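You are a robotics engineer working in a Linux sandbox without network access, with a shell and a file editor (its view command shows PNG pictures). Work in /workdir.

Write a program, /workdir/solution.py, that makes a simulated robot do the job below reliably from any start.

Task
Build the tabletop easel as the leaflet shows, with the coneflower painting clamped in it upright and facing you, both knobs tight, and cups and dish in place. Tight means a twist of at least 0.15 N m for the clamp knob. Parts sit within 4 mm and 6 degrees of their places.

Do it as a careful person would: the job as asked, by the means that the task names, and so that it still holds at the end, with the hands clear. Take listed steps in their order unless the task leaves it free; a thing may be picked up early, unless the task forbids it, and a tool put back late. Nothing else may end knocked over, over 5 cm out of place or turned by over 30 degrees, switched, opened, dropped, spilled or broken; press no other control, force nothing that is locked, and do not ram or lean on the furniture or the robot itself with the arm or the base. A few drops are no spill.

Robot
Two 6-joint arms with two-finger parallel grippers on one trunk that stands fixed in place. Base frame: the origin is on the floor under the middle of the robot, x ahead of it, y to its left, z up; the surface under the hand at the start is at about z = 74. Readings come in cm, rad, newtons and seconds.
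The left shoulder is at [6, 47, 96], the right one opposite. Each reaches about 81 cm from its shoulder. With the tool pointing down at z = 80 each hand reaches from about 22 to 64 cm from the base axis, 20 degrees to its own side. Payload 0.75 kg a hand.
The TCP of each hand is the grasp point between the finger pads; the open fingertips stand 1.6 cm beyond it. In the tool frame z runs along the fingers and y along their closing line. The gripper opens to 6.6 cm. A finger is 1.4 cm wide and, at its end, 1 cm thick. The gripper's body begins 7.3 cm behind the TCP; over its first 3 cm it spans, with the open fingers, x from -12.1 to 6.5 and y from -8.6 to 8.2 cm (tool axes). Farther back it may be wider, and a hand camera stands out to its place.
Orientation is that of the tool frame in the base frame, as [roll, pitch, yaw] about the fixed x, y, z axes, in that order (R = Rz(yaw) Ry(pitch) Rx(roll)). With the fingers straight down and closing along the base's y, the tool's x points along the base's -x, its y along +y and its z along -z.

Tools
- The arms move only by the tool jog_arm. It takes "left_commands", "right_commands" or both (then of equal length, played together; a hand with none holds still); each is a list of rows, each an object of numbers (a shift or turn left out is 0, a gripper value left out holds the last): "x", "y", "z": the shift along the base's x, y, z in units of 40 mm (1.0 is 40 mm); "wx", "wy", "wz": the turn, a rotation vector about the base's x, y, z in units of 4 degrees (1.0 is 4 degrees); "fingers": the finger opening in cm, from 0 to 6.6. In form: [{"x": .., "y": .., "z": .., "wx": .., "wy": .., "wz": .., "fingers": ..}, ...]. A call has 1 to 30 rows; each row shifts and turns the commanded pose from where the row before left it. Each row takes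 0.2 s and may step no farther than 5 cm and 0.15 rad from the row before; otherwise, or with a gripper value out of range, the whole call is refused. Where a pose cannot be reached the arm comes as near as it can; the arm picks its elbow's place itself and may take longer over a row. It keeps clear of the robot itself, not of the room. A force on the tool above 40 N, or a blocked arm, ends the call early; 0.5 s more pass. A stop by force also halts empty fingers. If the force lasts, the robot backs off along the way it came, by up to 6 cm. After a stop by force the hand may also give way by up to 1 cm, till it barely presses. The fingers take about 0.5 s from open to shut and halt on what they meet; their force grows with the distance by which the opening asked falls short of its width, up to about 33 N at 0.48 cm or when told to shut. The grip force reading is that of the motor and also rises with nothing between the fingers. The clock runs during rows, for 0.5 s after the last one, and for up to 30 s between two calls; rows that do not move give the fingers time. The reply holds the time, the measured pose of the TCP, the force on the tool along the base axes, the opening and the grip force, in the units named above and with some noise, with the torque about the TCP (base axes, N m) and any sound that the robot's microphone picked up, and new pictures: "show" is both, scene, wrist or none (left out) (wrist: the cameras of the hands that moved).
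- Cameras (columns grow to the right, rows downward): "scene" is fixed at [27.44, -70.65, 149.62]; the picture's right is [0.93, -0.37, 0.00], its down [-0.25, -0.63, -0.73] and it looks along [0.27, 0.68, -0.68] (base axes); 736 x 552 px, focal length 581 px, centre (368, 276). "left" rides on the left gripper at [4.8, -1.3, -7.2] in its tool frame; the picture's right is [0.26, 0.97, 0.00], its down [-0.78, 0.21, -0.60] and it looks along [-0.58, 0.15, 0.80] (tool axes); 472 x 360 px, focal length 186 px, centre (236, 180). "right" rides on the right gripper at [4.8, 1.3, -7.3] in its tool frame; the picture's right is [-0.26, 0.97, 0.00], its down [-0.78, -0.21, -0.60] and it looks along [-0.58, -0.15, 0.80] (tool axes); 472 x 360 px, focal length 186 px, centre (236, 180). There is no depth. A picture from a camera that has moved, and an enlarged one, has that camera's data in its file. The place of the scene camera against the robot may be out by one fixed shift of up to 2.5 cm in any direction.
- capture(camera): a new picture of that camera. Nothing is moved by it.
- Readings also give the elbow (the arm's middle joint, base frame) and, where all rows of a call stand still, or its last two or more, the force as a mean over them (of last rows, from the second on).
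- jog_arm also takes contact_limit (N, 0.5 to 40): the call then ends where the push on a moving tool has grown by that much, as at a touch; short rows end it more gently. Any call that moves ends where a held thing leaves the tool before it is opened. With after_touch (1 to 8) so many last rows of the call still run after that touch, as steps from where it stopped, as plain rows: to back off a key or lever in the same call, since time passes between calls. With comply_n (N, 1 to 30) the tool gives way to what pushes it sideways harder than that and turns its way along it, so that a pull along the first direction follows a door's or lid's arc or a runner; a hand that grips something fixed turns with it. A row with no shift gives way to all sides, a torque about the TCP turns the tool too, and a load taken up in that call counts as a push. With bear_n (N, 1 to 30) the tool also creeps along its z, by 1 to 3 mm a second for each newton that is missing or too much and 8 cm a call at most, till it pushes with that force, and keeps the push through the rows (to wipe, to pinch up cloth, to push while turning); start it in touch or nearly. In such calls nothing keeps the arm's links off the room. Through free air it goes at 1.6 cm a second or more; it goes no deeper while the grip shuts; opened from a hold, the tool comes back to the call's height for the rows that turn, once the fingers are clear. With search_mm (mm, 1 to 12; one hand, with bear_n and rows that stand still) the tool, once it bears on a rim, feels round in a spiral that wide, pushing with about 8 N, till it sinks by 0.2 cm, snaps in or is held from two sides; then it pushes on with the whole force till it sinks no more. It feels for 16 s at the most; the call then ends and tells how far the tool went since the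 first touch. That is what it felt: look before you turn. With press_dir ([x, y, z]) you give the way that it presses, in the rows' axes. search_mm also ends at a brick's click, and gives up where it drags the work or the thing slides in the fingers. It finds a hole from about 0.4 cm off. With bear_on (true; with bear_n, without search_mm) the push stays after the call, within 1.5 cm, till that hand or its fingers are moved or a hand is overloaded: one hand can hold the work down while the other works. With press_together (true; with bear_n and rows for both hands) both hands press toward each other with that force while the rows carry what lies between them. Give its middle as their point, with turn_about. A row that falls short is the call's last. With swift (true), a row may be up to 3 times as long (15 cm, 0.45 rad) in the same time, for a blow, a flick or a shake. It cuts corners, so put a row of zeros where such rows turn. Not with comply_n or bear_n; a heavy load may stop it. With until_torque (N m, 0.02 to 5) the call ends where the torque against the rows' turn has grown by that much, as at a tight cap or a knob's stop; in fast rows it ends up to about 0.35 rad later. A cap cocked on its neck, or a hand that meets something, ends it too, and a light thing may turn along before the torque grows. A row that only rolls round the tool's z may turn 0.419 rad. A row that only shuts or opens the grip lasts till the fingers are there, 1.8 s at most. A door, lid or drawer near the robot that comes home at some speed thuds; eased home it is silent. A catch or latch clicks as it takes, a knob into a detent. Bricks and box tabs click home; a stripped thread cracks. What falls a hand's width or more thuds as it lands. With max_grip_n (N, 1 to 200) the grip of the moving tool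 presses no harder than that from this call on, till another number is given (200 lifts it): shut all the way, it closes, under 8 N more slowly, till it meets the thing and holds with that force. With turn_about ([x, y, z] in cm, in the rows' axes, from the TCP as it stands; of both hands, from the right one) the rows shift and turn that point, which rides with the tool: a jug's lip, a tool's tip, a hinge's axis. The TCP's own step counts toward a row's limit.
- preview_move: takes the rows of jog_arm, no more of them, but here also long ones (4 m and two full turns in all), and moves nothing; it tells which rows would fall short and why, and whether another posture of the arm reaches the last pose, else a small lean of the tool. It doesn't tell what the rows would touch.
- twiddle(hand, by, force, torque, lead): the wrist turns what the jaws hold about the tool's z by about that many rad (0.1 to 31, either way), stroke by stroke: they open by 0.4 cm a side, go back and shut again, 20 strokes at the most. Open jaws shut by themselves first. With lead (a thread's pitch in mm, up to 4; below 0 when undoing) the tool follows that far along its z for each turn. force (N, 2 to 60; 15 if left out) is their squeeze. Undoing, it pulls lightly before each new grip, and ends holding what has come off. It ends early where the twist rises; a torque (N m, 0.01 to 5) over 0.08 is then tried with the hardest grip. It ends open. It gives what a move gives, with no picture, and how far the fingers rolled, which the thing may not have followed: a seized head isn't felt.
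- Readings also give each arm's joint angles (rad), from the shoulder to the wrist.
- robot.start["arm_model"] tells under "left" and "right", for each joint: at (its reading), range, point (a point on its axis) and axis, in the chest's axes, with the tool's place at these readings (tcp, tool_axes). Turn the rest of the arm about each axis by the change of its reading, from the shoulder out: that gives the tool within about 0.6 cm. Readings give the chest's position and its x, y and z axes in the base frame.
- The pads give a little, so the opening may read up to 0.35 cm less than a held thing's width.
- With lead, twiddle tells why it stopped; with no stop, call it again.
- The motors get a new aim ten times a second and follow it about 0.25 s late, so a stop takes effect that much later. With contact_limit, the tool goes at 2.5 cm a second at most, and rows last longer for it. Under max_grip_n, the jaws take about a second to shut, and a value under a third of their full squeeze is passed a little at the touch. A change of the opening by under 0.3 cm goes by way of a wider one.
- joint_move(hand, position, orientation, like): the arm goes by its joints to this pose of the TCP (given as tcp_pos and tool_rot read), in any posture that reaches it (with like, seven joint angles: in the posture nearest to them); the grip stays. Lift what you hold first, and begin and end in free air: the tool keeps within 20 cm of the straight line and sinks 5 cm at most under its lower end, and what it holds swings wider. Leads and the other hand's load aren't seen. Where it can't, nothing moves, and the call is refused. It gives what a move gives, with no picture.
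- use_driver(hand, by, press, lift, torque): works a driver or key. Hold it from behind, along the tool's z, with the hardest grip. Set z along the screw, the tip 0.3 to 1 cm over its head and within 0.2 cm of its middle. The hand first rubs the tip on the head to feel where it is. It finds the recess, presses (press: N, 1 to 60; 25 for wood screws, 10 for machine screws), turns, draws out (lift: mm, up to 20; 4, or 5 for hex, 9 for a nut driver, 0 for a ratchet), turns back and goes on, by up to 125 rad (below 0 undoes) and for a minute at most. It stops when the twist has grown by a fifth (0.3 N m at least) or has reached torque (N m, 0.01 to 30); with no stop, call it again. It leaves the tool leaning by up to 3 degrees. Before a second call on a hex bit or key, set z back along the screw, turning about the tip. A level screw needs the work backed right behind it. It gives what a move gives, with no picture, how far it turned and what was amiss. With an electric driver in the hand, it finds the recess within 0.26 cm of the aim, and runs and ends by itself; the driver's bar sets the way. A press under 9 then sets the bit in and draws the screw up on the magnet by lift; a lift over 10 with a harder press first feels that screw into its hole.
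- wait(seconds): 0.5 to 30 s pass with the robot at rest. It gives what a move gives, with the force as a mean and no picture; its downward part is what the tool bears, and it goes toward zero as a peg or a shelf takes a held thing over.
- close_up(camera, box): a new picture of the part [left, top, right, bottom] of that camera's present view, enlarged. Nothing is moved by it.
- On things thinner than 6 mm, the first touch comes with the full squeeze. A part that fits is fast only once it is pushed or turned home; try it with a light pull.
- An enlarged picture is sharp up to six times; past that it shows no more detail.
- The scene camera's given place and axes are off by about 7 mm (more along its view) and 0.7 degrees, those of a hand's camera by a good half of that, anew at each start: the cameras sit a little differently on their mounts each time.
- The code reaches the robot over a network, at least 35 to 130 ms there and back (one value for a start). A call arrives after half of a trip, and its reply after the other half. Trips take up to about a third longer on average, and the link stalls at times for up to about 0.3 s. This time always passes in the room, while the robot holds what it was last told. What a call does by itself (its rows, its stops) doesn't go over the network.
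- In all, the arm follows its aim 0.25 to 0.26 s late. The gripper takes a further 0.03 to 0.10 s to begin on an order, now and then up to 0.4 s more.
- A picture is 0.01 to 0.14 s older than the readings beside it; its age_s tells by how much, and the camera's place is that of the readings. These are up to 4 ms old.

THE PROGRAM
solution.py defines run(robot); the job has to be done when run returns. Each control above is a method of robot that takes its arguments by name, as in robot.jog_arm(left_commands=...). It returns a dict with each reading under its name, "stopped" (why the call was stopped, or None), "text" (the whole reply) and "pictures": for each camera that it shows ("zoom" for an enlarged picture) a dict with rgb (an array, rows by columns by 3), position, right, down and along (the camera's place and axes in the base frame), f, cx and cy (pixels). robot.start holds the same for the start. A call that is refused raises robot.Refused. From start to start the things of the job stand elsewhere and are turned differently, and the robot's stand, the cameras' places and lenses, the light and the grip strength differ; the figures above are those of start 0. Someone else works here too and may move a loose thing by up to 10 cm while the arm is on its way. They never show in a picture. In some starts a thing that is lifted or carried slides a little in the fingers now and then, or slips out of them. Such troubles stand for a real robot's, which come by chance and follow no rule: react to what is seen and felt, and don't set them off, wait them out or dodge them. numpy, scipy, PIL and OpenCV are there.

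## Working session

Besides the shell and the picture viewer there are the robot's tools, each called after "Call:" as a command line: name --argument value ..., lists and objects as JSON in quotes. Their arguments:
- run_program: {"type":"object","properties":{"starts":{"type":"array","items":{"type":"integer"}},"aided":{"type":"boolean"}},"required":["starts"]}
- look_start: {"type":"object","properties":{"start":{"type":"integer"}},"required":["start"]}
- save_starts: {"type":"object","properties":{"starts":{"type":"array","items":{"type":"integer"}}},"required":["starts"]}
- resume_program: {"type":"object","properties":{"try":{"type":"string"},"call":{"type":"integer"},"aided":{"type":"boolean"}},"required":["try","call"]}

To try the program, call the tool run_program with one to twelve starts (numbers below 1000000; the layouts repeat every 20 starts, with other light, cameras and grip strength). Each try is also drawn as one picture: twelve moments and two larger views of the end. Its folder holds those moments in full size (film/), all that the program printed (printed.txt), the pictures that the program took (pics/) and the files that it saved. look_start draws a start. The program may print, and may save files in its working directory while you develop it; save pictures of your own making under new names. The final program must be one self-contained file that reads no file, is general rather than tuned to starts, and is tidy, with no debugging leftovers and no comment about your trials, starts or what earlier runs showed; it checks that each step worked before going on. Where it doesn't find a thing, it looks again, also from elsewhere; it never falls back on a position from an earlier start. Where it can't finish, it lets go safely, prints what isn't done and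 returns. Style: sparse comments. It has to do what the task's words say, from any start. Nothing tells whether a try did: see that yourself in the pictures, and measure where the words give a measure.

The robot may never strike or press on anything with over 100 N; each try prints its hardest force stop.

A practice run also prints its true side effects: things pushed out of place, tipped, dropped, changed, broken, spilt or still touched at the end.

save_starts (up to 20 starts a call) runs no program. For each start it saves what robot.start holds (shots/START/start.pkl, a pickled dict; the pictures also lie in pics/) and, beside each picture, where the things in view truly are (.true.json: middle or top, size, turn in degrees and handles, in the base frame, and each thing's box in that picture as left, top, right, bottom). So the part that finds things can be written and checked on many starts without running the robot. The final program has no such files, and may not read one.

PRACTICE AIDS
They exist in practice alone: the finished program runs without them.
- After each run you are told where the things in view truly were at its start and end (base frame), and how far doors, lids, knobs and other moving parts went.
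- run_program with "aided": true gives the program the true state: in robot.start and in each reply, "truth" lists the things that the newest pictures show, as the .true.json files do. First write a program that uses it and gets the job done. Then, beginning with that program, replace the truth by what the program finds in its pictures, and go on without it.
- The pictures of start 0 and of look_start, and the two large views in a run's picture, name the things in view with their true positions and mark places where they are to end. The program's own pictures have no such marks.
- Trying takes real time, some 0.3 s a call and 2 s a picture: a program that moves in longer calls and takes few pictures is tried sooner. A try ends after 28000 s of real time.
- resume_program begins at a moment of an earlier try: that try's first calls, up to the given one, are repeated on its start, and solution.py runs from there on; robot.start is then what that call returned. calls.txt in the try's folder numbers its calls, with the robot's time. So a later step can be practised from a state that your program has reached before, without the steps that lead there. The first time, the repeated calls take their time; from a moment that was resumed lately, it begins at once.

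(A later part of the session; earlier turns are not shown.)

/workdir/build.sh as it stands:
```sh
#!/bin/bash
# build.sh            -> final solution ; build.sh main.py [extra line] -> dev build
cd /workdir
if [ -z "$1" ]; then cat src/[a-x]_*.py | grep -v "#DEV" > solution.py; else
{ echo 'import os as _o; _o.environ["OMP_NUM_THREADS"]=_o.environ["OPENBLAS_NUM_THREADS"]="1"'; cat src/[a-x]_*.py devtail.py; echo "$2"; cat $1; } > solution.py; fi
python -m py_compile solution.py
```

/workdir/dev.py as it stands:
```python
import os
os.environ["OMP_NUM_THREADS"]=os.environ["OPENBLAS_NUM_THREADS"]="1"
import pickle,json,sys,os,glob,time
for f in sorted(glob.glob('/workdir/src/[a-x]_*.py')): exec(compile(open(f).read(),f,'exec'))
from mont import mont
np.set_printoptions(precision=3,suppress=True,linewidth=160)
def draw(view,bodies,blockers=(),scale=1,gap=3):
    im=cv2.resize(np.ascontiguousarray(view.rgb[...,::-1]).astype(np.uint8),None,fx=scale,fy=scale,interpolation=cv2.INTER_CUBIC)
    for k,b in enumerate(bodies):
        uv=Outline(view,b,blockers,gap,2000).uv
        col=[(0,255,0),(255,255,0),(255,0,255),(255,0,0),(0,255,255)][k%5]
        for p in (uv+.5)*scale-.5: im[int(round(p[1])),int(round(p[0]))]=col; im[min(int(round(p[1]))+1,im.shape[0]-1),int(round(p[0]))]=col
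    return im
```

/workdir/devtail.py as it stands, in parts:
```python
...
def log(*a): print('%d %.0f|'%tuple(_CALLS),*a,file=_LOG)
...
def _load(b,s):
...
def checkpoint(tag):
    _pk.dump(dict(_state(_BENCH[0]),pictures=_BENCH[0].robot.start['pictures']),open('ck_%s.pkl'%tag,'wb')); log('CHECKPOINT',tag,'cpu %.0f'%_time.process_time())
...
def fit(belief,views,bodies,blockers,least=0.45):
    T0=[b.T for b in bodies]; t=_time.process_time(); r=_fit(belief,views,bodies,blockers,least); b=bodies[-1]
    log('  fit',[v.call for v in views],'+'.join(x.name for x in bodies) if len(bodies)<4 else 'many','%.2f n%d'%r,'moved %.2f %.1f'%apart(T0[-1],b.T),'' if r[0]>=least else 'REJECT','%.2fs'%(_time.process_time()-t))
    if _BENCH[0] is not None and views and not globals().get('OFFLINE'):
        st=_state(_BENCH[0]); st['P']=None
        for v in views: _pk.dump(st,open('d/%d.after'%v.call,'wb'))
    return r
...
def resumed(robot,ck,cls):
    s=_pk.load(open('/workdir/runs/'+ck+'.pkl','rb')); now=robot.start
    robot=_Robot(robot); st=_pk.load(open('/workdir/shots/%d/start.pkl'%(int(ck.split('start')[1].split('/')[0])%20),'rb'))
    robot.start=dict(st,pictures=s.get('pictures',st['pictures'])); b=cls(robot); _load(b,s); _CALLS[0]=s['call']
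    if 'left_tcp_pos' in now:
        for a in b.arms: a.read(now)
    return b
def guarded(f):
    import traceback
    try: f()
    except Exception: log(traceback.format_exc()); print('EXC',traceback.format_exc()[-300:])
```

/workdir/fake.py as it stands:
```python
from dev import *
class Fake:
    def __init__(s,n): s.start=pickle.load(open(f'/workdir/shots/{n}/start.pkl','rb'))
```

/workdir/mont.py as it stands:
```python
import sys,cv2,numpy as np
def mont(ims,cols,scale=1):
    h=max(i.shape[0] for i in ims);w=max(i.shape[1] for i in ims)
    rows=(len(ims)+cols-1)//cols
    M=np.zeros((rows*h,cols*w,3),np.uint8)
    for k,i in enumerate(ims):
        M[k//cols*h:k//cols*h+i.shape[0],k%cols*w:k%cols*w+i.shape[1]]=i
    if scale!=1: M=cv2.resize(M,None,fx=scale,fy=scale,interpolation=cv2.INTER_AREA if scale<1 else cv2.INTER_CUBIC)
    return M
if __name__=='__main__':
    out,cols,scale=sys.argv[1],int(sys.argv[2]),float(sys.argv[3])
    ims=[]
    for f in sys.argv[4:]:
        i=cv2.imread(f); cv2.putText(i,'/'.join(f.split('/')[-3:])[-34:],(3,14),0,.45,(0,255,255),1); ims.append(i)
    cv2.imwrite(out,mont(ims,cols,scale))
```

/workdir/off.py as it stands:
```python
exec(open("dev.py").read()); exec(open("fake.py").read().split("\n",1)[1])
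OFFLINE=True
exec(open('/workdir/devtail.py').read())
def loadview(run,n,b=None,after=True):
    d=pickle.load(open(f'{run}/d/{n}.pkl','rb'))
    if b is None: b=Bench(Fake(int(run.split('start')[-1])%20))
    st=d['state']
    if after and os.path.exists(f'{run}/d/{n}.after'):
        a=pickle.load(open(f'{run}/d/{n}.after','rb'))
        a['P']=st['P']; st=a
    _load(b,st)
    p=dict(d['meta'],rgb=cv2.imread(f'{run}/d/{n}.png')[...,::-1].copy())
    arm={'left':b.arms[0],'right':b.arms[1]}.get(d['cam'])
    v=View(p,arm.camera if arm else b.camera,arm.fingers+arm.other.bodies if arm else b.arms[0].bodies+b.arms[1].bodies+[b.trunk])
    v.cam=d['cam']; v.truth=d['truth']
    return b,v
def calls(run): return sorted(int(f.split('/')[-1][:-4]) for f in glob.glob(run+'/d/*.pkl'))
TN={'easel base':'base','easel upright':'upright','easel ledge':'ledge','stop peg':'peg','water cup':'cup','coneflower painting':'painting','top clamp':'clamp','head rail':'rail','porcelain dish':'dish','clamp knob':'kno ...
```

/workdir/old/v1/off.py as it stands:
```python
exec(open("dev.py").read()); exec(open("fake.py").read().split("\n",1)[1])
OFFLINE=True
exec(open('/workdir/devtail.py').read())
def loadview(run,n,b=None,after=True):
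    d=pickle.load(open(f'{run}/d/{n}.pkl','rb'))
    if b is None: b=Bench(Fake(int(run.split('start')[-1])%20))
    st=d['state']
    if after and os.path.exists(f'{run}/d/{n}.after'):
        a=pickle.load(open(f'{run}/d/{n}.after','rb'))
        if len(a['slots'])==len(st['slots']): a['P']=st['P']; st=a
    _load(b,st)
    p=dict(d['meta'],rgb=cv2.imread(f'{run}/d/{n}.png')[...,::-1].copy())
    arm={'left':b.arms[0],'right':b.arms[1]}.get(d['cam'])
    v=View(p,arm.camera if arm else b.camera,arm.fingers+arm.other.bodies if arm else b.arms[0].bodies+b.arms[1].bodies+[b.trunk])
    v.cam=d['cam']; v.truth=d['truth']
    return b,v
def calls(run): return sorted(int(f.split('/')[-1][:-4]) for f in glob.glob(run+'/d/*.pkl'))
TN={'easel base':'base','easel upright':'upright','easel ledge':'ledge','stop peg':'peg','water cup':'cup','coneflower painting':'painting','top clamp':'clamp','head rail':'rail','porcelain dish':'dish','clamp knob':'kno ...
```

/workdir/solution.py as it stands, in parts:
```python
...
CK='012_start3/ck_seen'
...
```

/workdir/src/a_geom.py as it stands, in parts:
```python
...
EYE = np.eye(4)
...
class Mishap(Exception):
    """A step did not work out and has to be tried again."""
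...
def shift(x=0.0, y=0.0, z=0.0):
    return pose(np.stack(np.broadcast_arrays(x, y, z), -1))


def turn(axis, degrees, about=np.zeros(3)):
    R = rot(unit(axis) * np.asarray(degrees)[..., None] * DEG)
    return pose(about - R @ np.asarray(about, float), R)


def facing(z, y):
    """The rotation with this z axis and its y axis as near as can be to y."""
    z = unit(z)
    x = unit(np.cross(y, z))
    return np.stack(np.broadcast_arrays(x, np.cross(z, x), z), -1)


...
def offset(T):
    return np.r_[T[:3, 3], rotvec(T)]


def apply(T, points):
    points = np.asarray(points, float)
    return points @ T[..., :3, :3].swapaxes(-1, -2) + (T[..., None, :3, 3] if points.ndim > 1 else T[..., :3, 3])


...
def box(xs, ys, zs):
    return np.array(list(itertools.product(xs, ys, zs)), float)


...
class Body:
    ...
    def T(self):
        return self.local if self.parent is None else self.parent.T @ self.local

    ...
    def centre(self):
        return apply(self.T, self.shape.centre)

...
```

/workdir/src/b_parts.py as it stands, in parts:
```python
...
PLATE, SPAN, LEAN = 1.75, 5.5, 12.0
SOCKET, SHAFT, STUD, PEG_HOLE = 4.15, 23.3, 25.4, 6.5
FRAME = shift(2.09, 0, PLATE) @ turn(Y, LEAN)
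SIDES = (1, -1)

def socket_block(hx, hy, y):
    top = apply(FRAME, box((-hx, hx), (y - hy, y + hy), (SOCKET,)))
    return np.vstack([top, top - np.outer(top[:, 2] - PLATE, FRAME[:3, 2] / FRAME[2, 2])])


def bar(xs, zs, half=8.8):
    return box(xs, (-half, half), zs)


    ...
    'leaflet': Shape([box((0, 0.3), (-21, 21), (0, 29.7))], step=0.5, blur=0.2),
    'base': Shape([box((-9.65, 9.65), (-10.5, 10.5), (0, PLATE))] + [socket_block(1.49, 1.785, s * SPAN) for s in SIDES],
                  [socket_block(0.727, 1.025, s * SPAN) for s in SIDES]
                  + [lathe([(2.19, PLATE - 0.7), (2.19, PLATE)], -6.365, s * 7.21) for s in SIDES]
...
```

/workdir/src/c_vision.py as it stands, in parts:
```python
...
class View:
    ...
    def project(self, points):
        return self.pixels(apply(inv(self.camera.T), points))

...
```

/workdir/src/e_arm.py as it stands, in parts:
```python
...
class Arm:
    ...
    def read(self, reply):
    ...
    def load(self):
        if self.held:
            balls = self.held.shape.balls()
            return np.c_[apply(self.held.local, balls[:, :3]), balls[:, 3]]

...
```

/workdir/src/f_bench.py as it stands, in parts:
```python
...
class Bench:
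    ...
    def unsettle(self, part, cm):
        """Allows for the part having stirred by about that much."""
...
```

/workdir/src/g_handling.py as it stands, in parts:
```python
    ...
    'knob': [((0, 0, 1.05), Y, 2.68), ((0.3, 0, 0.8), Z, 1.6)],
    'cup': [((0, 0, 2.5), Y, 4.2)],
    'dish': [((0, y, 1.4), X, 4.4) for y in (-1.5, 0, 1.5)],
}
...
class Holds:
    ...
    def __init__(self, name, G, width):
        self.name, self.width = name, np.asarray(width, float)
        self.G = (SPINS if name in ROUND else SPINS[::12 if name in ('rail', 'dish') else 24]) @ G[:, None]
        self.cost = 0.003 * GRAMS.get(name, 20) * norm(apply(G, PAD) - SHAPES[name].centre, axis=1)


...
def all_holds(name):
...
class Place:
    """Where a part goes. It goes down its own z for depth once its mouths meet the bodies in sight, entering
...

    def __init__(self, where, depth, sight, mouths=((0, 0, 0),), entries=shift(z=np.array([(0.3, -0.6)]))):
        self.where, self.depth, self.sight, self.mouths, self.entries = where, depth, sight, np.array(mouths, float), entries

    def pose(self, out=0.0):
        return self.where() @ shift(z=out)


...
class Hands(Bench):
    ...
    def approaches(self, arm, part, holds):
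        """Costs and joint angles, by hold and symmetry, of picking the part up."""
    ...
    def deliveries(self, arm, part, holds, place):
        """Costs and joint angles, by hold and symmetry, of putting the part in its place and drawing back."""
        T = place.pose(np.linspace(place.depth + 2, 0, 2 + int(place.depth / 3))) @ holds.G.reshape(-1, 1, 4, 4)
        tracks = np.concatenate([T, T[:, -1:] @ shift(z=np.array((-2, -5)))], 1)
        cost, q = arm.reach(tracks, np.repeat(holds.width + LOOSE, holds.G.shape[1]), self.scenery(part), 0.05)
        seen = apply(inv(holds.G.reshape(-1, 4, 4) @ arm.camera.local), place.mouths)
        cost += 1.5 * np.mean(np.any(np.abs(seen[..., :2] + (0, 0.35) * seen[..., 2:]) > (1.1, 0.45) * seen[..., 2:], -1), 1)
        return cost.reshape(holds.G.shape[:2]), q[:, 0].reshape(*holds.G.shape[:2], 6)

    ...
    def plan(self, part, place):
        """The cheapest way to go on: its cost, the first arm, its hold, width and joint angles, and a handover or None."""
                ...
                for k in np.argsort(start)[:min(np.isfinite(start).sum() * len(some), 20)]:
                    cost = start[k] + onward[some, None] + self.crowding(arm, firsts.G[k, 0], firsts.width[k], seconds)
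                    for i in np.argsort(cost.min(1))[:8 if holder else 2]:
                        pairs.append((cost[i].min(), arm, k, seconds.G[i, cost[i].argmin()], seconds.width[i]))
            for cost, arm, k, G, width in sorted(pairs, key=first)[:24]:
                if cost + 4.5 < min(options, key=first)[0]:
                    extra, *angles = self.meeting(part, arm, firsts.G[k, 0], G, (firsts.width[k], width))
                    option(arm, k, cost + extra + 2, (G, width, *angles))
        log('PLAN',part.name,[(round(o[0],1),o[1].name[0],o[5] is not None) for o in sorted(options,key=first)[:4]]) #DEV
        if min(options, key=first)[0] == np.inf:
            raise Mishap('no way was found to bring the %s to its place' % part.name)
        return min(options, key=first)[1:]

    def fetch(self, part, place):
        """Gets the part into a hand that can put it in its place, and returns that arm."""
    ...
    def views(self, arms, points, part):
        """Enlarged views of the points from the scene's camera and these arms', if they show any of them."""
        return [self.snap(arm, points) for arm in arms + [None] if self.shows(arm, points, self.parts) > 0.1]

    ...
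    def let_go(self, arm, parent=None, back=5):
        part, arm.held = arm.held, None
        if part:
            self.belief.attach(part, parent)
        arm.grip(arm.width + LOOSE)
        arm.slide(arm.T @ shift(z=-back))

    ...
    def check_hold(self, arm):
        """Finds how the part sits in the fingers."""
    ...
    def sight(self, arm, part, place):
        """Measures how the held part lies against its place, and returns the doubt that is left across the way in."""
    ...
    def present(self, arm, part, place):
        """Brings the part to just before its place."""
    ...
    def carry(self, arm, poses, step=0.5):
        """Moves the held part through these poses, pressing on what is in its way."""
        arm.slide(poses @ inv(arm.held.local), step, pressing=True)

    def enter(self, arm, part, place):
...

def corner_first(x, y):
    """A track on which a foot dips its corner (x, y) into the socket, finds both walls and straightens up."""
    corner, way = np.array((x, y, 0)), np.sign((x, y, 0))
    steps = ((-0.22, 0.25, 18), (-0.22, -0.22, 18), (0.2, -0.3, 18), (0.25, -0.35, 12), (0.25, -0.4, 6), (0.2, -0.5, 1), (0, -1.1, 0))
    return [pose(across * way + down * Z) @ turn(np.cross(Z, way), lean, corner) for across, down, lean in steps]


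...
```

Call:
resume_program --try "012_start3" --call 40

```text
start 3: the program ran to its end; ended at 107 s after 6 calls; force stops 0; side effects: none; picture: runs/016_start3/film.png
truly, at the start (base frame, cm): easel base middle [39.9, -1.0, 78.3], turned -90.0 degrees; easel upright middle [43.7, 18.9, 76.6], turned -90.0 degrees; stop peg middle [63.1, 4.6, 75.7], turned 98.0 degrees; water cup middle [63.0, 44.2, 75.8], turned 26.0 degrees; easel upright middle [43.7, 13.9, 76.6], turned -90.0 degrees; stop peg middle [40.7, 22.3, 76.8], turned -74.0 degrees; water cup middle [51.5, 28.6, 76.9], turned -64.0 degrees; easel ledge middle [31.8, -22.7, 76.2], turned 100.0 degrees; coneflower painting middle [39.5, 31.7, 76.7], turned -90.0 degrees; top clamp middle [51.2, -19.7, 75.9], turned -155.0 degrees; head rail middle [53.0, -33.6, 75.7], turned -174.0 degrees; porcelain dish middle [65.3, -4.9, 75.5], turned -45.0 degrees; clamp knob middle [54.5, -10.5, 75.9], turned -120.0 degrees; easel board middle [45.5, -1.0, 75.6], turned -90.0 degrees; tabletop easel leaflet middle [77.8, 31.4, 87.3], turned -88.0 degrees
truly, at the end (base frame, cm): easel base middle [39.9, -1.0, 78.3], turned -90.0 degrees; easel upright middle [43.7, 18.9, 76.6], turned -90.0 degrees; stop peg middle [63.1, 4.6, 75.7], turned 98.0 degrees; water cup middle [63.0, 44.2, 75.8], turned 26.0 degrees; easel upright middle [43.7, 13.9, 76.6], turned -90.0 degrees; stop peg middle [40.7, 22.3, 76.8], turned -74.0 degrees; water cup middle [51.5, 28.6, 76.9], turned -64.0 degrees; easel ledge middle [31.8, -22.7, 76.2], turned 100.0 degrees; coneflower painting middle [39.5, 31.7, 76.7], turned -90.0 degrees; top clamp middle [51.2, -19.7, 75.9], turned -155.0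 degrees; head rail middle [53.0, -33.6, 75.7], turned -174.0 degrees; porcelain dish middle [65.3, -4.9, 75.5], turned -45.0 degrees; clamp knob middle [59.9, 22.2, 75.9], turned 21.0 degrees; clamp knob middle [54.5, -10.5, 75.9], turned -120.0 degrees; easel board middle [45.5, -1.0, 75.6], turned -90.0 degrees; tabletop easel leaflet middle [77.8, 31.4, 87.3], turned -88.0 degrees
```

```bash
cd /workdir && cat runs/016*/log.txt; cat > t21.py <<'E'
exec(open("off.py").read())
run='runs/016_start3'; ims=[]
for n in calls(run)[1::2]:
    b,v=loadview(run,n); im=np.clip((v.rgb[...,::-1]/255)**.55*255,0,255).astype(np.uint8); im=cv2.resize(im,None,fx=1.5,fy=1.5,interpolation=cv2.INTER_CUBIC)
    for z,c in ((0,(0,255,0)),(.5,(255,255,0)),(SOCKET,(0,0,255))):
        for p in v.project(apply(b.base.T@FRAME,box((-.727,.727),(SPAN-1.025,SPAN+1.025),(z,)))): cv2.circle(im,tuple(np.rint((p+.5)*1.5-.5).astype(int)),2,c,-1)
    ims.append(im)
cv2.imwrite('v/a.png',mont(ims,2))
E
python t21.py
```

```text
42 103|   fit [42] many 0.84 n710 moved 0.02 1.0  0.17s
43 103|   fit [43] base 0.87 n205 moved 0.01 0.0  0.05s
45 106|   fit [45] many 0.85 n943 moved 0.01 0.3  0.20s
46 106|   fit [46] base 0.86 n203 moved 0.00 0.0  0.05s
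```

View /workdir/v/a.png

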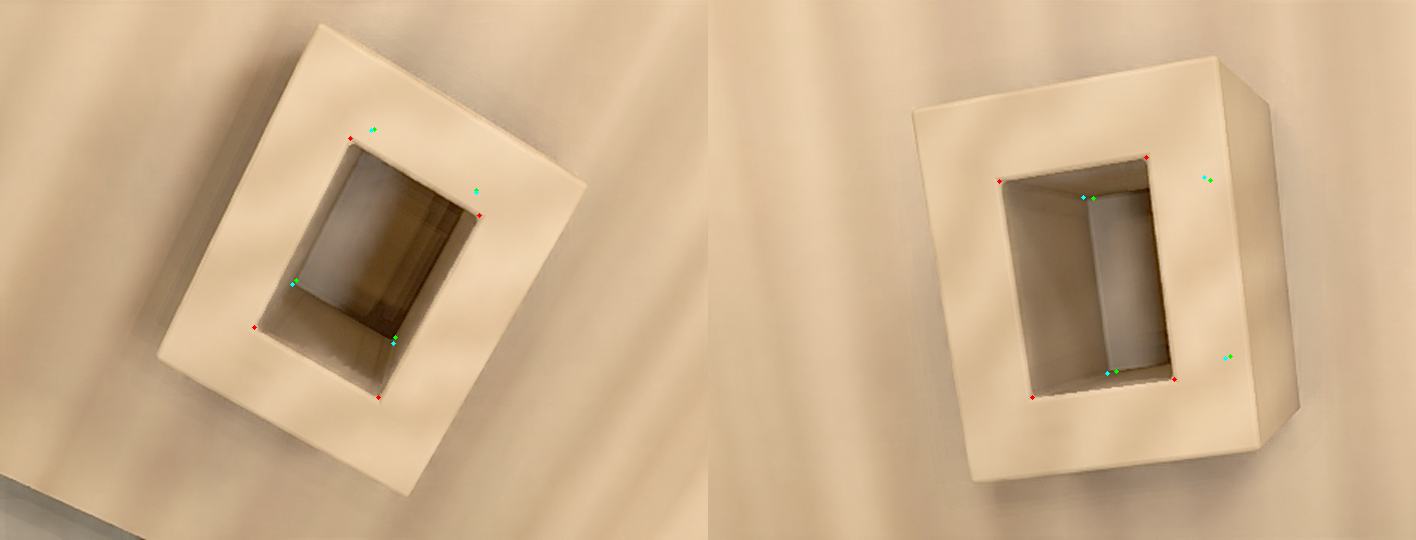

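```bash
cd /workdir
python - <<'E'
p='src/b_parts.py'; s=open(p).read()
s=s.replace("SOCKET, SHAFT, STUD, PEG_HOLE = 4.15,","SOCKET, SHAFT, STUD, PEG_HOLE = 3.65,")
s=s.replace("FRAME = shift(2.09, 0, PLATE) @ turn(Y, LEAN)","FRAME = shift(2.19, 0, 2.24) @ turn(Y, LEAN)")
s=s.replace("""def socket_block(hx, hy, y):
    top = apply(FRAME, box((-hx, hx), (y - hy, y + hy), (SOCKET,)))""","""def socket_block(y):
    top = apply(FRAME, box((-1.49, 1.49), (y - 1.785, y + 1.785), (SOCKET,)))""")
s=s.replace("[socket_block(1.49, 1.785, s * SPAN) for s in SIDES]","[socket_block(s * SPAN) for s in SIDES]")
s=s.replace("[socket_block(0.727, 1.025, s * SPAN) for s in SIDES]","[apply(FRAME @ shift(y=s * SPAN), bar((-0.72, 0.72), (0, SOCKET), 1.02)) for s in SIDES]")
open(p,'w').write(s)
p='src/g_handling.py'; s=open(p).read()
s=s.replace("""    'cup': [((0, 0, 2.5), Y, 4.2)],
    'dish': [((0, y, 1.4), X, 4.4) for y in (-1.5, 0, 1.5)],""","""    'cup': [((0, 0, 2.5), Y, 4.2), ((0, 2.02, 2.9), Y, 0.15)],
    'dish': [((0, y, 1.3), X, 4.4) for y in (-2, 0, 2)] + [((0, 3.15, 1.52), Y, 0.3), ((2.05, 0, 1.52), X, 0.3)],""")
s=s[:s.index("def corner_first")].rstrip()+'''

    def press_home(self, arm, part, place):
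        """Slides the part home by stages, rocking it where it sticks."""
        for _ in range(8 + int(place.depth)):
            short = self.short(part, place)
            out = max(short - (1.3 if short > place.depth - 1.5 else 3), -0.6)
            self.carry(arm, place.pose(out), 0.5 if out < 1 else 1)
            left = self.short(part, place)
            log('   push to %.2f: %.2f'%(out,left),(inv(place.pose())@part.T)[:2,3],arm.force) #DEV
            if left < 0.15:
                return
            if left > max(out, 0) + 0.7 or short - left < 0.1:
                self.carry(arm, place.pose(left))
                self.check_hold(arm)
                self.sight(arm, part, place)
                left = self.short(part, place)
                if left < 0.15:
                    return
                rocking = turn(np.array((X, Y, -X, -Y)), 2, place.mouths.mean(0))
                self.carry(arm, place.pose(left - 0.6) @ np.concatenate([rocking, [EYE]]))
        raise Mishap('the %s sticks' % part.name)

    def put_in(self, arm, part, place):
        self.present(arm, part, place)
        checkpoint('front_%s%d'%(part.name,self.kit.index(part))) #DEV
        for _ in range(10):
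            if self.enter(arm, part, place):
                return self.press_home(arm, part, place)
            self.carry(arm, place.pose(place.depth + 0.7))
            arm.target = None
        raise Mishap('the %s does not go in' % part.name)

    def release(self, arm, part, place):
        """Lets go of a part that is home and sees that it stays there."""
        self.carry(arm, place.pose(-0.1))
        arm.target = None
        self.let_go(arm, self.base)
        self.unsettle(part, 0.15)
        self.fit(self.views(self.arms, part.corners, part), place.sight + [part], 0.5)
        log('   REST',part.name,offset(inv(place.pose())@part.T)*(1,1,1,57,57,57)) #DEV
        part.placed = True
'''
s=s.replace("""    def __init__(self, where, depth, sight, mouths=((0, 0, 0),), entries=shift(z=np.array([(0.3, -0.6)]))):
        self.where, self.depth, self.sight, self.mouths, self.entries = where, depth, sight, np.array(mouths, float), entries
""","""    def __init__(self, where, depth, sight, mouths=((0, 0, 0),), entries=shift(z=np.array([(0.25, -0.7)])), above=2.0):
        self.where, self.depth, self.sight, self.entries = where, depth, sight, entries
        self.mouths, self.above = np.array(mouths, float), above
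""").replace("np.linspace(place.depth + 2, 0,","np.linspace(place.depth + place.above, 0,")
s=s.replace("[(round(o[0],1),o[1]","[('%.1f'%o[0],o[1]")
open(p,'w').write(s)
E
cat > src/h_build.py <<'E'


# ---------------------------------------------------------------- the easel

def corner_first(x, y):
    """A track on which a foot dips its corner (x, y) into the socket, finds both walls and straightens up."""
    corner, way = np.array((x, y, 0)), np.sign((x, y, 0))
    steps = ((-0.2, 0.2, 20), (-0.2, -0.3, 20), (0.15, -0.4, 20), (0.2, -0.45, 13), (0.2, -0.5, 6), (0.15, -0.6, 1), (0, -1.2, 0))
    return [pose(across * way + down * Z) @ turn(np.cross(Z, way), lean, corner) for across, down, lean in steps]


CORNERS_FIRST = np.array([corner_first(0.69 * a, 0.99 * b) for a in SIDES for b in SIDES])
LEDGE_Z, CLAMP_Z, RAIL_TOP = PEG_HOLE + 0.7, PEG_HOLE + 13.3, SHAFT + 1.2


class Builder(Hands):
    def placed(self, name):
        """The placed parts of a kind, from left to right."""
        parts = [p for p in self.parts if p.name == name and p.placed]
        return sorted(parts, key=lambda p: -apply(inv(self.base.T), p.centre)[1])

    def easel(self):
        left, right = (p.T for p in self.placed('upright'))
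        return pose((left + right)[:3, 3] / 2, facing((left + right)[:3, 2], apply(left, Z * SHAFT) - apply(right, Z * SHAFT)))

    def place(self, name, side):
        base, uprights, slots = self.base, self.placed('upright'), [(0, s * SPAN, 0) for s in SIDES]
        if name == 'upright':
            return Place(lambda: base.T @ FRAME @ shift(y=side * SPAN), SOCKET, [base], entries=CORNERS_FIRST)
        if name in ('dish', 'cup'):
            return Place(lambda: base.T @ shift(-6.365, 7.21 * side, PLATE - 0.7), 0.7, [base])
        if name == 'peg':
            post = uprights[side < 0]
            return Place(lambda: post.T @ shift(-0.69, 0, PEG_HOLE) @ turn(Y, -90), 2, [post, base], [(0, 0, -2)])
        if name in ('ledge', 'clamp'):
            z = LEDGE_Z if name == 'ledge' else CLAMP_Z
            return Place(lambda: self.easel() @ shift(z=z), SHAFT - z, uprights, slots, above=3.3)
        if name == 'rail':
            return Place(lambda: self.easel() @ shift(z=SHAFT), STUD - SHAFT, uprights, slots, above=1.5)

    def fit_part(self, name, side=0):
        place = self.place(name, side)
        loose = [p for p in self.parts if p.name == name and not p.placed]
        part = min(loose, key=lambda p: -99 * p.held - side * p.centre[1])
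        log('STEP',name,side) #DEV
        arm = self.fetch(part, place)
        checkpoint('held_%s%d'%(part.name,self.kit.index(part))) #DEV
        self.put_in(arm, part, place)
        self.release(arm, part, place)
        checkpoint('in_%s%d'%(part.name,self.kit.index(part))) #DEV
E
cat > exp3.py <<'E'
def job(b):
    for a in STEPS_: b.fit_part(*a)
def run(robot):
    b=resumed(robot,CK,Builder); guarded(lambda:job(b))
E
cat > lg.sh <<'E'
#!/bin/bash
# lg.sh RUNPREFIX [from-line-regex] : short log
for f in /workdir/runs/$1*/log.txt; do echo "== $f"; grep -v "|   fit .*[0-9] *[0-9.]*s$\||     [a-z]* [0-9]" $f | cut -c1-${2:-170}; grep REJECT $f | cut -c1-90 | tail -${3:-4}; done
E
chmod +x lg.sh; ./build.sh exp3.py "CK='015_start3/ck_in2'; STEPS_=[('peg',1),('peg',-1),('ledge',)]"
```

```text
(no output)
```

Call:
resume_program --try "015_start3" --call 219

```text
start 3: the program ran to its end; ended at 394 s after 22 calls; force stops 0; side effects: te peg1 is still touched; picture: runs/017_start3/film.png
truly, at the start (base frame, cm): easel base middle [39.9, -1.0, 78.3], turned -90.0 degrees; easel upright middle [43.7, 18.9, 76.6], turned -90.0 degrees; stop peg middle [63.1, 4.6, 75.7], turned 98.0 degrees; water cup middle [63.0, 44.2, 75.8], turned 26.0 degrees; easel upright middle [43.7, 13.9, 76.6], turned -90.0 degrees; stop peg middle [40.7, 22.3, 76.8], turned -74.0 degrees; water cup middle [51.5, 28.6, 76.9], turned -64.0 degrees; easel ledge middle [31.8, -22.7, 76.2], turned 100.0 degrees; coneflower painting middle [39.5, 31.7, 76.7], turned -90.0 degrees; top clamp middle [51.2, -19.7, 75.9], turned -155.0 degrees; head rail middle [53.0, -33.6, 75.7], turned -174.0 degrees; porcelain dish middle [65.3, -4.9, 75.5], turned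 -45.0 degrees; clamp knob middle [54.5, -10.5, 75.9], turned -120.0 degrees; easel board middle [45.5, -1.0, 75.6], turned -90.0 degrees; tabletop easel leaflet middle [77.8, 31.4, 87.3], turned -88.0 degrees
truly, at the end (base frame, cm): easel base middle [39.8, -1.0, 78.3], turned -90.0 degrees; easel upright middle [44.7, -6.5, 89.8], turned -90.0 degrees; stop peg middle [68.1, 3.3, 75.8], turned 53.0 degrees; water cup middle [63.0, 44.2, 75.8], turned 26.0 degrees; easel upright middle [61.1, 7.3, 76.3], turned -81.0 degrees; stop peg middle [39.1, 4.4, 84.9], turned 51.0 degrees; water cup middle [51.5, 28.6, 76.9], turned -64.0 degrees; easel ledge middle [31.8, -22.7, 76.2], turned 101.0 degrees; coneflower painting middle [39.5, 31.7, 76.7], turned -90.0 degrees; top clamp middle [51.2, -19.7, 75.9], turned -155.0 degrees; head rail middle [53.0, -33.6, 75.7], turned -174.0 degrees; porcelain dish middle [65.4, -4.9, 75.5], turned -45.0 degrees; clamp knob middle [59.9, 22.2, 75.9], turned 22.0 degrees; clamp knob middle [54.5, -10.5, 75.9], turned -120.0 degrees; easel board middle [45.5, -1.0, 75.6], turned -90.0 degrees
EXC ion.py", line 1648, in present
    if self.sight(arm, part, place) > 0.0:
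       ~~~~~~~~~~^^^^^^^^^^^^^^^^^^
  File "solution.py", line 1625, in sight
    raise Mishap('the %s and its place do not look as they should' % part.name)
<run_path>.Mishap: the peg and its place do not look as they should
```

```bash
cd /workdir; ./lg.sh 017
```

```text
== /workdir/runs/017_start3/log.txt
219 0| STEP peg 1
219 0| PLAN peg [('2.3', 'l', False), ('inf', 'r', False)]
219 0|    hold left [ 0.   -0.    0.85] z [ 0. -0. -1.] y [-0.97 -0.26  0.  ] q [-0.58  0.4   1.71 -0.08  1.05  0.9 ]
232 385|    closing, off by [-0.09 -0.09  0.08]
233 386|    gap 1.23 for 1.40
236 388| PLAN peg [('1.5', 'l', False)]
236 388|    hold left [-0.02  0.07  0.8 ] z [ 0.01 -0.01 -1.  ] y [-0.97 -0.26 -0.01] q [-0.59  0.48  1.73 -0.08  0.96  0.88]
236 388| CHECKPOINT held_peg13 cpu 7
241 394| Traceback (most recent call last):
  File "solution.py", line 1834, in guarded
    try: f()
         ~^^
  File "solution.py", line 1840, in <lambda>
    b=resumed(robot,CK,Builder); guarded(lambda:job(b))
                                                ~~~^^^
  File "solution.py", line 1838, in job
    for a in STEPS_: b.fit_part(*a)
                     ~~~~~~~~~~^^^^
  File "solution.py", line 1755, in fit_part
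    self.put_in(arm, part, place)
    ~~~~~~~~~~~^^^^^^^^^^^^^^^^^^
  File "solution.py", line 1690, in put_in
    self.present(arm, part, place)
    ~~~~~~~~~~~~^^^^^^^^^^^^^^^^^^
  File "solution.py", line 1648, in present
    if self.sight(arm, part, place) > 0.0:
       ~~~~~~~~~~^^^^^^^^^^^^^^^^^^
  File "solution.py", line 1625, in sight
    raise Mishap('the %s and its place do not look as they should' % part.name)
<run_path>.Mishap: the peg and its place do not look as they should

241 394|   fit [240, 241] upright+base+peg 0.48 n732 moved 0.00 0.0 REJECT 0.32s
```

```bash
cd /workdir && python mont.py v/a.png 4 0.62 runs/017_start3/film/*.png; cat runs/017_start3/log.txt | grep fit | head -20; tail -25 runs/017_start3/calls.txt | tr '\n' ';'
```

```text
223 375|   fit [223] many 0.72 n769 moved 0.01 0.0  0.20s
225 375|   fit [224, 225] peg 0.82 n133 moved 0.04 0.7  0.39s
228 378|   fit [227, 228] peg 0.81 n153 moved 0.08 1.2  0.43s
236 388|   fit [235, 236] peg 0.79 n136 moved 0.02 0.7  0.32s
239 394|   fit [238, 239] peg 0.76 n150 moved 0.05 0.8  0.29s
241 394|   fit [240, 241] upright+base+peg 0.48 n732 moved 0.00 0.0 REJECT 0.32s
    for a in STEPS_: b.fit_part(*a)
  File "solution.py", line 1755, in fit_part
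217 359.3 s close_up;218 359.4 s close_up;219 359.5 s close_up;220 365.4 s jog_arm;221 369.4 s jog_arm;222 374.9 s jog_arm;223 374.9 s capture;224 375.2 s close_up;225 375.3 s close_up;226 377.9 s jog_arm;227 377.9 s close_up;228 378.0 s close_up;229 380.6 s jog_arm;230 381.9 s jog_arm;231 383.3 s jog_arm;232 384.7 s jog_arm;233 385.7 s jog_arm;234 387.6 s jog_arm;235 387.7 s close_up;236 387.8 s close_up;237 393.6 s jog_arm;238 393.6 s close_up;239 393.7 s close_up;240 394.1 s close_up;241 394.2 s close_up;
```

View /workdir/v/a.png

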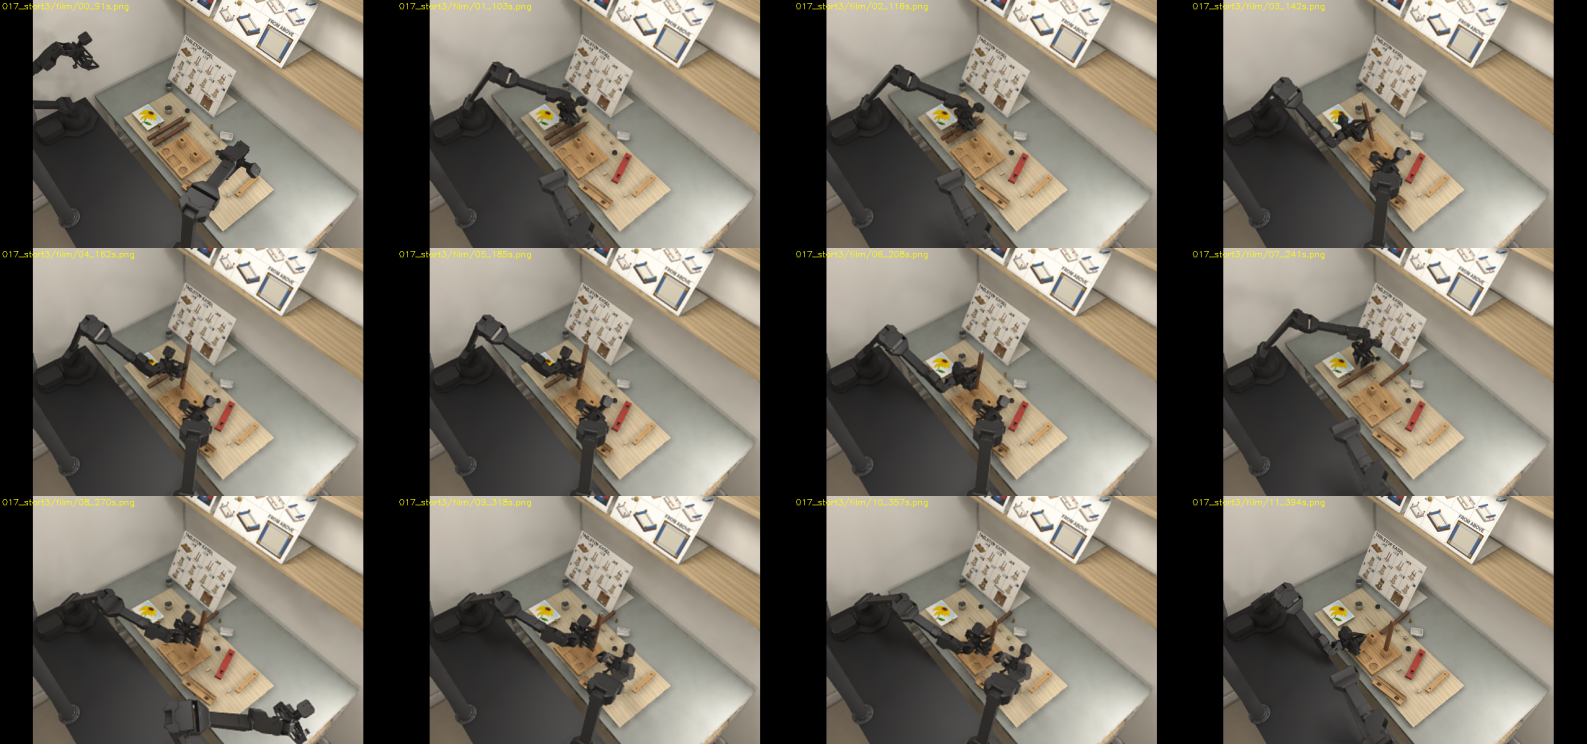

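```bash
cd /workdir
cat > t20.py <<'E'
exec(open("off.py").read())
def ck(run,tag='seen',cls=None):
    s=pickle.load(open(f'runs/{run}/ck_{tag}.pkl','rb')); b=(cls or Builder)(Fake(int(run.split('start')[1])%20)); _load(b,s); return b
_log=log
def log(*a): pass
def why(b,p,pl):
    h=all_holds(p.name)
    return ' '.join('%s pick %d goal %d'%(a.name,np.isfinite(b.approaches(a,p,h)[0].min(1)).sum(),np.isfinite(b.deliveries(a,p,h,pl)[0].min(1)).sum()) for a in b.arms)
if __name__=='__main__':
 for st in map(int,sys.argv[1:]):
  b=ck('012_start%d'%st); b.base.local=b.board.T@shift(-5.65,0,.1); print('== start',st,b.base.T[:3,3])
  for name,side in [('upright',1),('upright',-1),('peg',1),('peg',-1),('ledge',0),('painting',0),('clamp',0),('rail',0),('knob',1),('knob',-1),('dish',0),('cup',1),('cup',-1)]:
    p=min([p for p in b.kit if p.name==name and not p.placed],key=lambda p:-side*p.centre[1])
    pl=b.place(name,side)
    if name=='knob': pl=Place(lambda:b.easel()@shift(0,side*SPAN,RAIL_TOP),.9,[])
    if pl is None: p.local=b.easel()@shift(-.9,0,8.8); p.placed=True; continue
    t=time.time()
    try: arm,G,w,q,h=b.plan(p,pl); print(name,arm.name[0]+('>' if h else ''),end='; ')
    except Mishap as e: print('\n  FAIL',name,side,p.centre.round(1),'up',p.T[2,:3].round(2),why(b,p,pl))
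    p.local=pl.pose(); p.placed=True
  print()
E
python t20.py 0 2 3 11 13 16 18 2>&1 | tail -50
```

```text
== start 0 [45.55 -6.   75.2 ]
upright l; upright l>; 
  FAIL peg 1 [ 67.2 -11.6  75.8] up [0.98 0.17 0.06] left pick 0 goal 20 right pick 0 goal 16
peg r; ledge r>; clamp r; 
  FAIL rail 0 [ 74.8 -31.9  74.6] up [0.14 0.   0.99] left pick 0 goal 46 right pick 0 goal 84

  FAIL knob 1 [60.1 -9.2 75.9] up [ 0.03 -0.    1.  ] left pick 0 goal 20 right pick 0 goal 14
knob r; dish r; cup l; cup l>; 
== start 2 [44.15 -7.4  75.2 ]
upright l; upright l>; peg l; peg l; ledge r>; clamp r; rail r>; knob l; knob r; 
  FAIL dish 0 [ 71.4 -28.5  74.9] up [0.01 0.   1.  ] left pick 0 goal 1 right pick 4 goal 2
cup l; cup l; 
== start 3 [37.85 -0.4  75.2 ]
upright l; upright l; peg l; peg l; ledge r>; clamp r>; rail r>; knob l; knob r; 
  FAIL dish 0 [63.6 -4.2 75.3] up [-0.1   0.05  0.99] left pick 0 goal 2 right pick 0 goal 2
cup l; cup l; 
== start 11 [39.95 -1.1  75.2 ]
upright l; upright l; peg l; peg r; ledge r>; clamp r; rail r>; 
  FAIL knob 1 [63.7  8.3 74.7] up [-0.03  0.    1.  ] left pick 0 goal 24 right pick 0 goal 14

  FAIL knob -1 [57.9  0.1 75.8] up [-0.05  0.02  1.  ] left pick 2 goal 10 right pick 0 goal 26
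dish r; cup l; cup l; 
== start 13 [46.25 -4.6  75.2 ]
upright l; upright l>; peg l; peg r; ledge r>; clamp r; 
  FAIL rail 0 [ 56.  -28.2  75.8] up [ 0.24 -0.01  0.97] left pick 0 goal 42 right pick 0 goal 86

  FAIL knob 1 [65.8 32.  75.8] up [-0.03  0.    1.  ] left pick 10 goal 18 right pick 0 goal 14

  FAIL knob -1 [70.4 17.4 75.2] up [1.   0.04 0.07] left pick 2 goal 0 right pick 0 goal 26
dish r; cup l; cup l; 
== start 16 [37.15 -3.9  75.2 ]
upright l; upright l; peg l; peg l; ledge r>; clamp r; 
  FAIL rail 0 [ 55.5 -18.2  75.6] up [-0.04  0.01  1.  ] left pick 0 goal 82 right pick 0 goal 102

  FAIL knob 1 [57.6  0.5 75.8] up [-0.    0.05  1.  ] left pick 0 goal 26 right pick 0 goal 14
knob r; 
  FAIL dish 0 [ 62.8 -30.3  75.1] up [-0.12  0.14  0.98] left pick 0 goal 0 right pick 40 goal 0
cup l; cup l; 
== start 18 [40.65  8.7  75.2 ]
upright l; upright l; peg l; peg r; ledge r>; 
  FAIL clamp 0 [ 40.4 -20.9  75.8] up [-0.2  -0.    0.98] left pick 0 goal 41 right pick 0 goal 25
rail r>; 
  FAIL knob 1 [55.9 10.  75.8] up [-0. -0.  1.] left pick 0 goal 26 right pick 0 goal 2
knob r; 
  FAIL dish 0 [65.6 -5.3 75.6] up [-0.13 -0.08  0.99] left pick 0 goal 2 right pick 3 goal 1
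cup l; cup l; 
```

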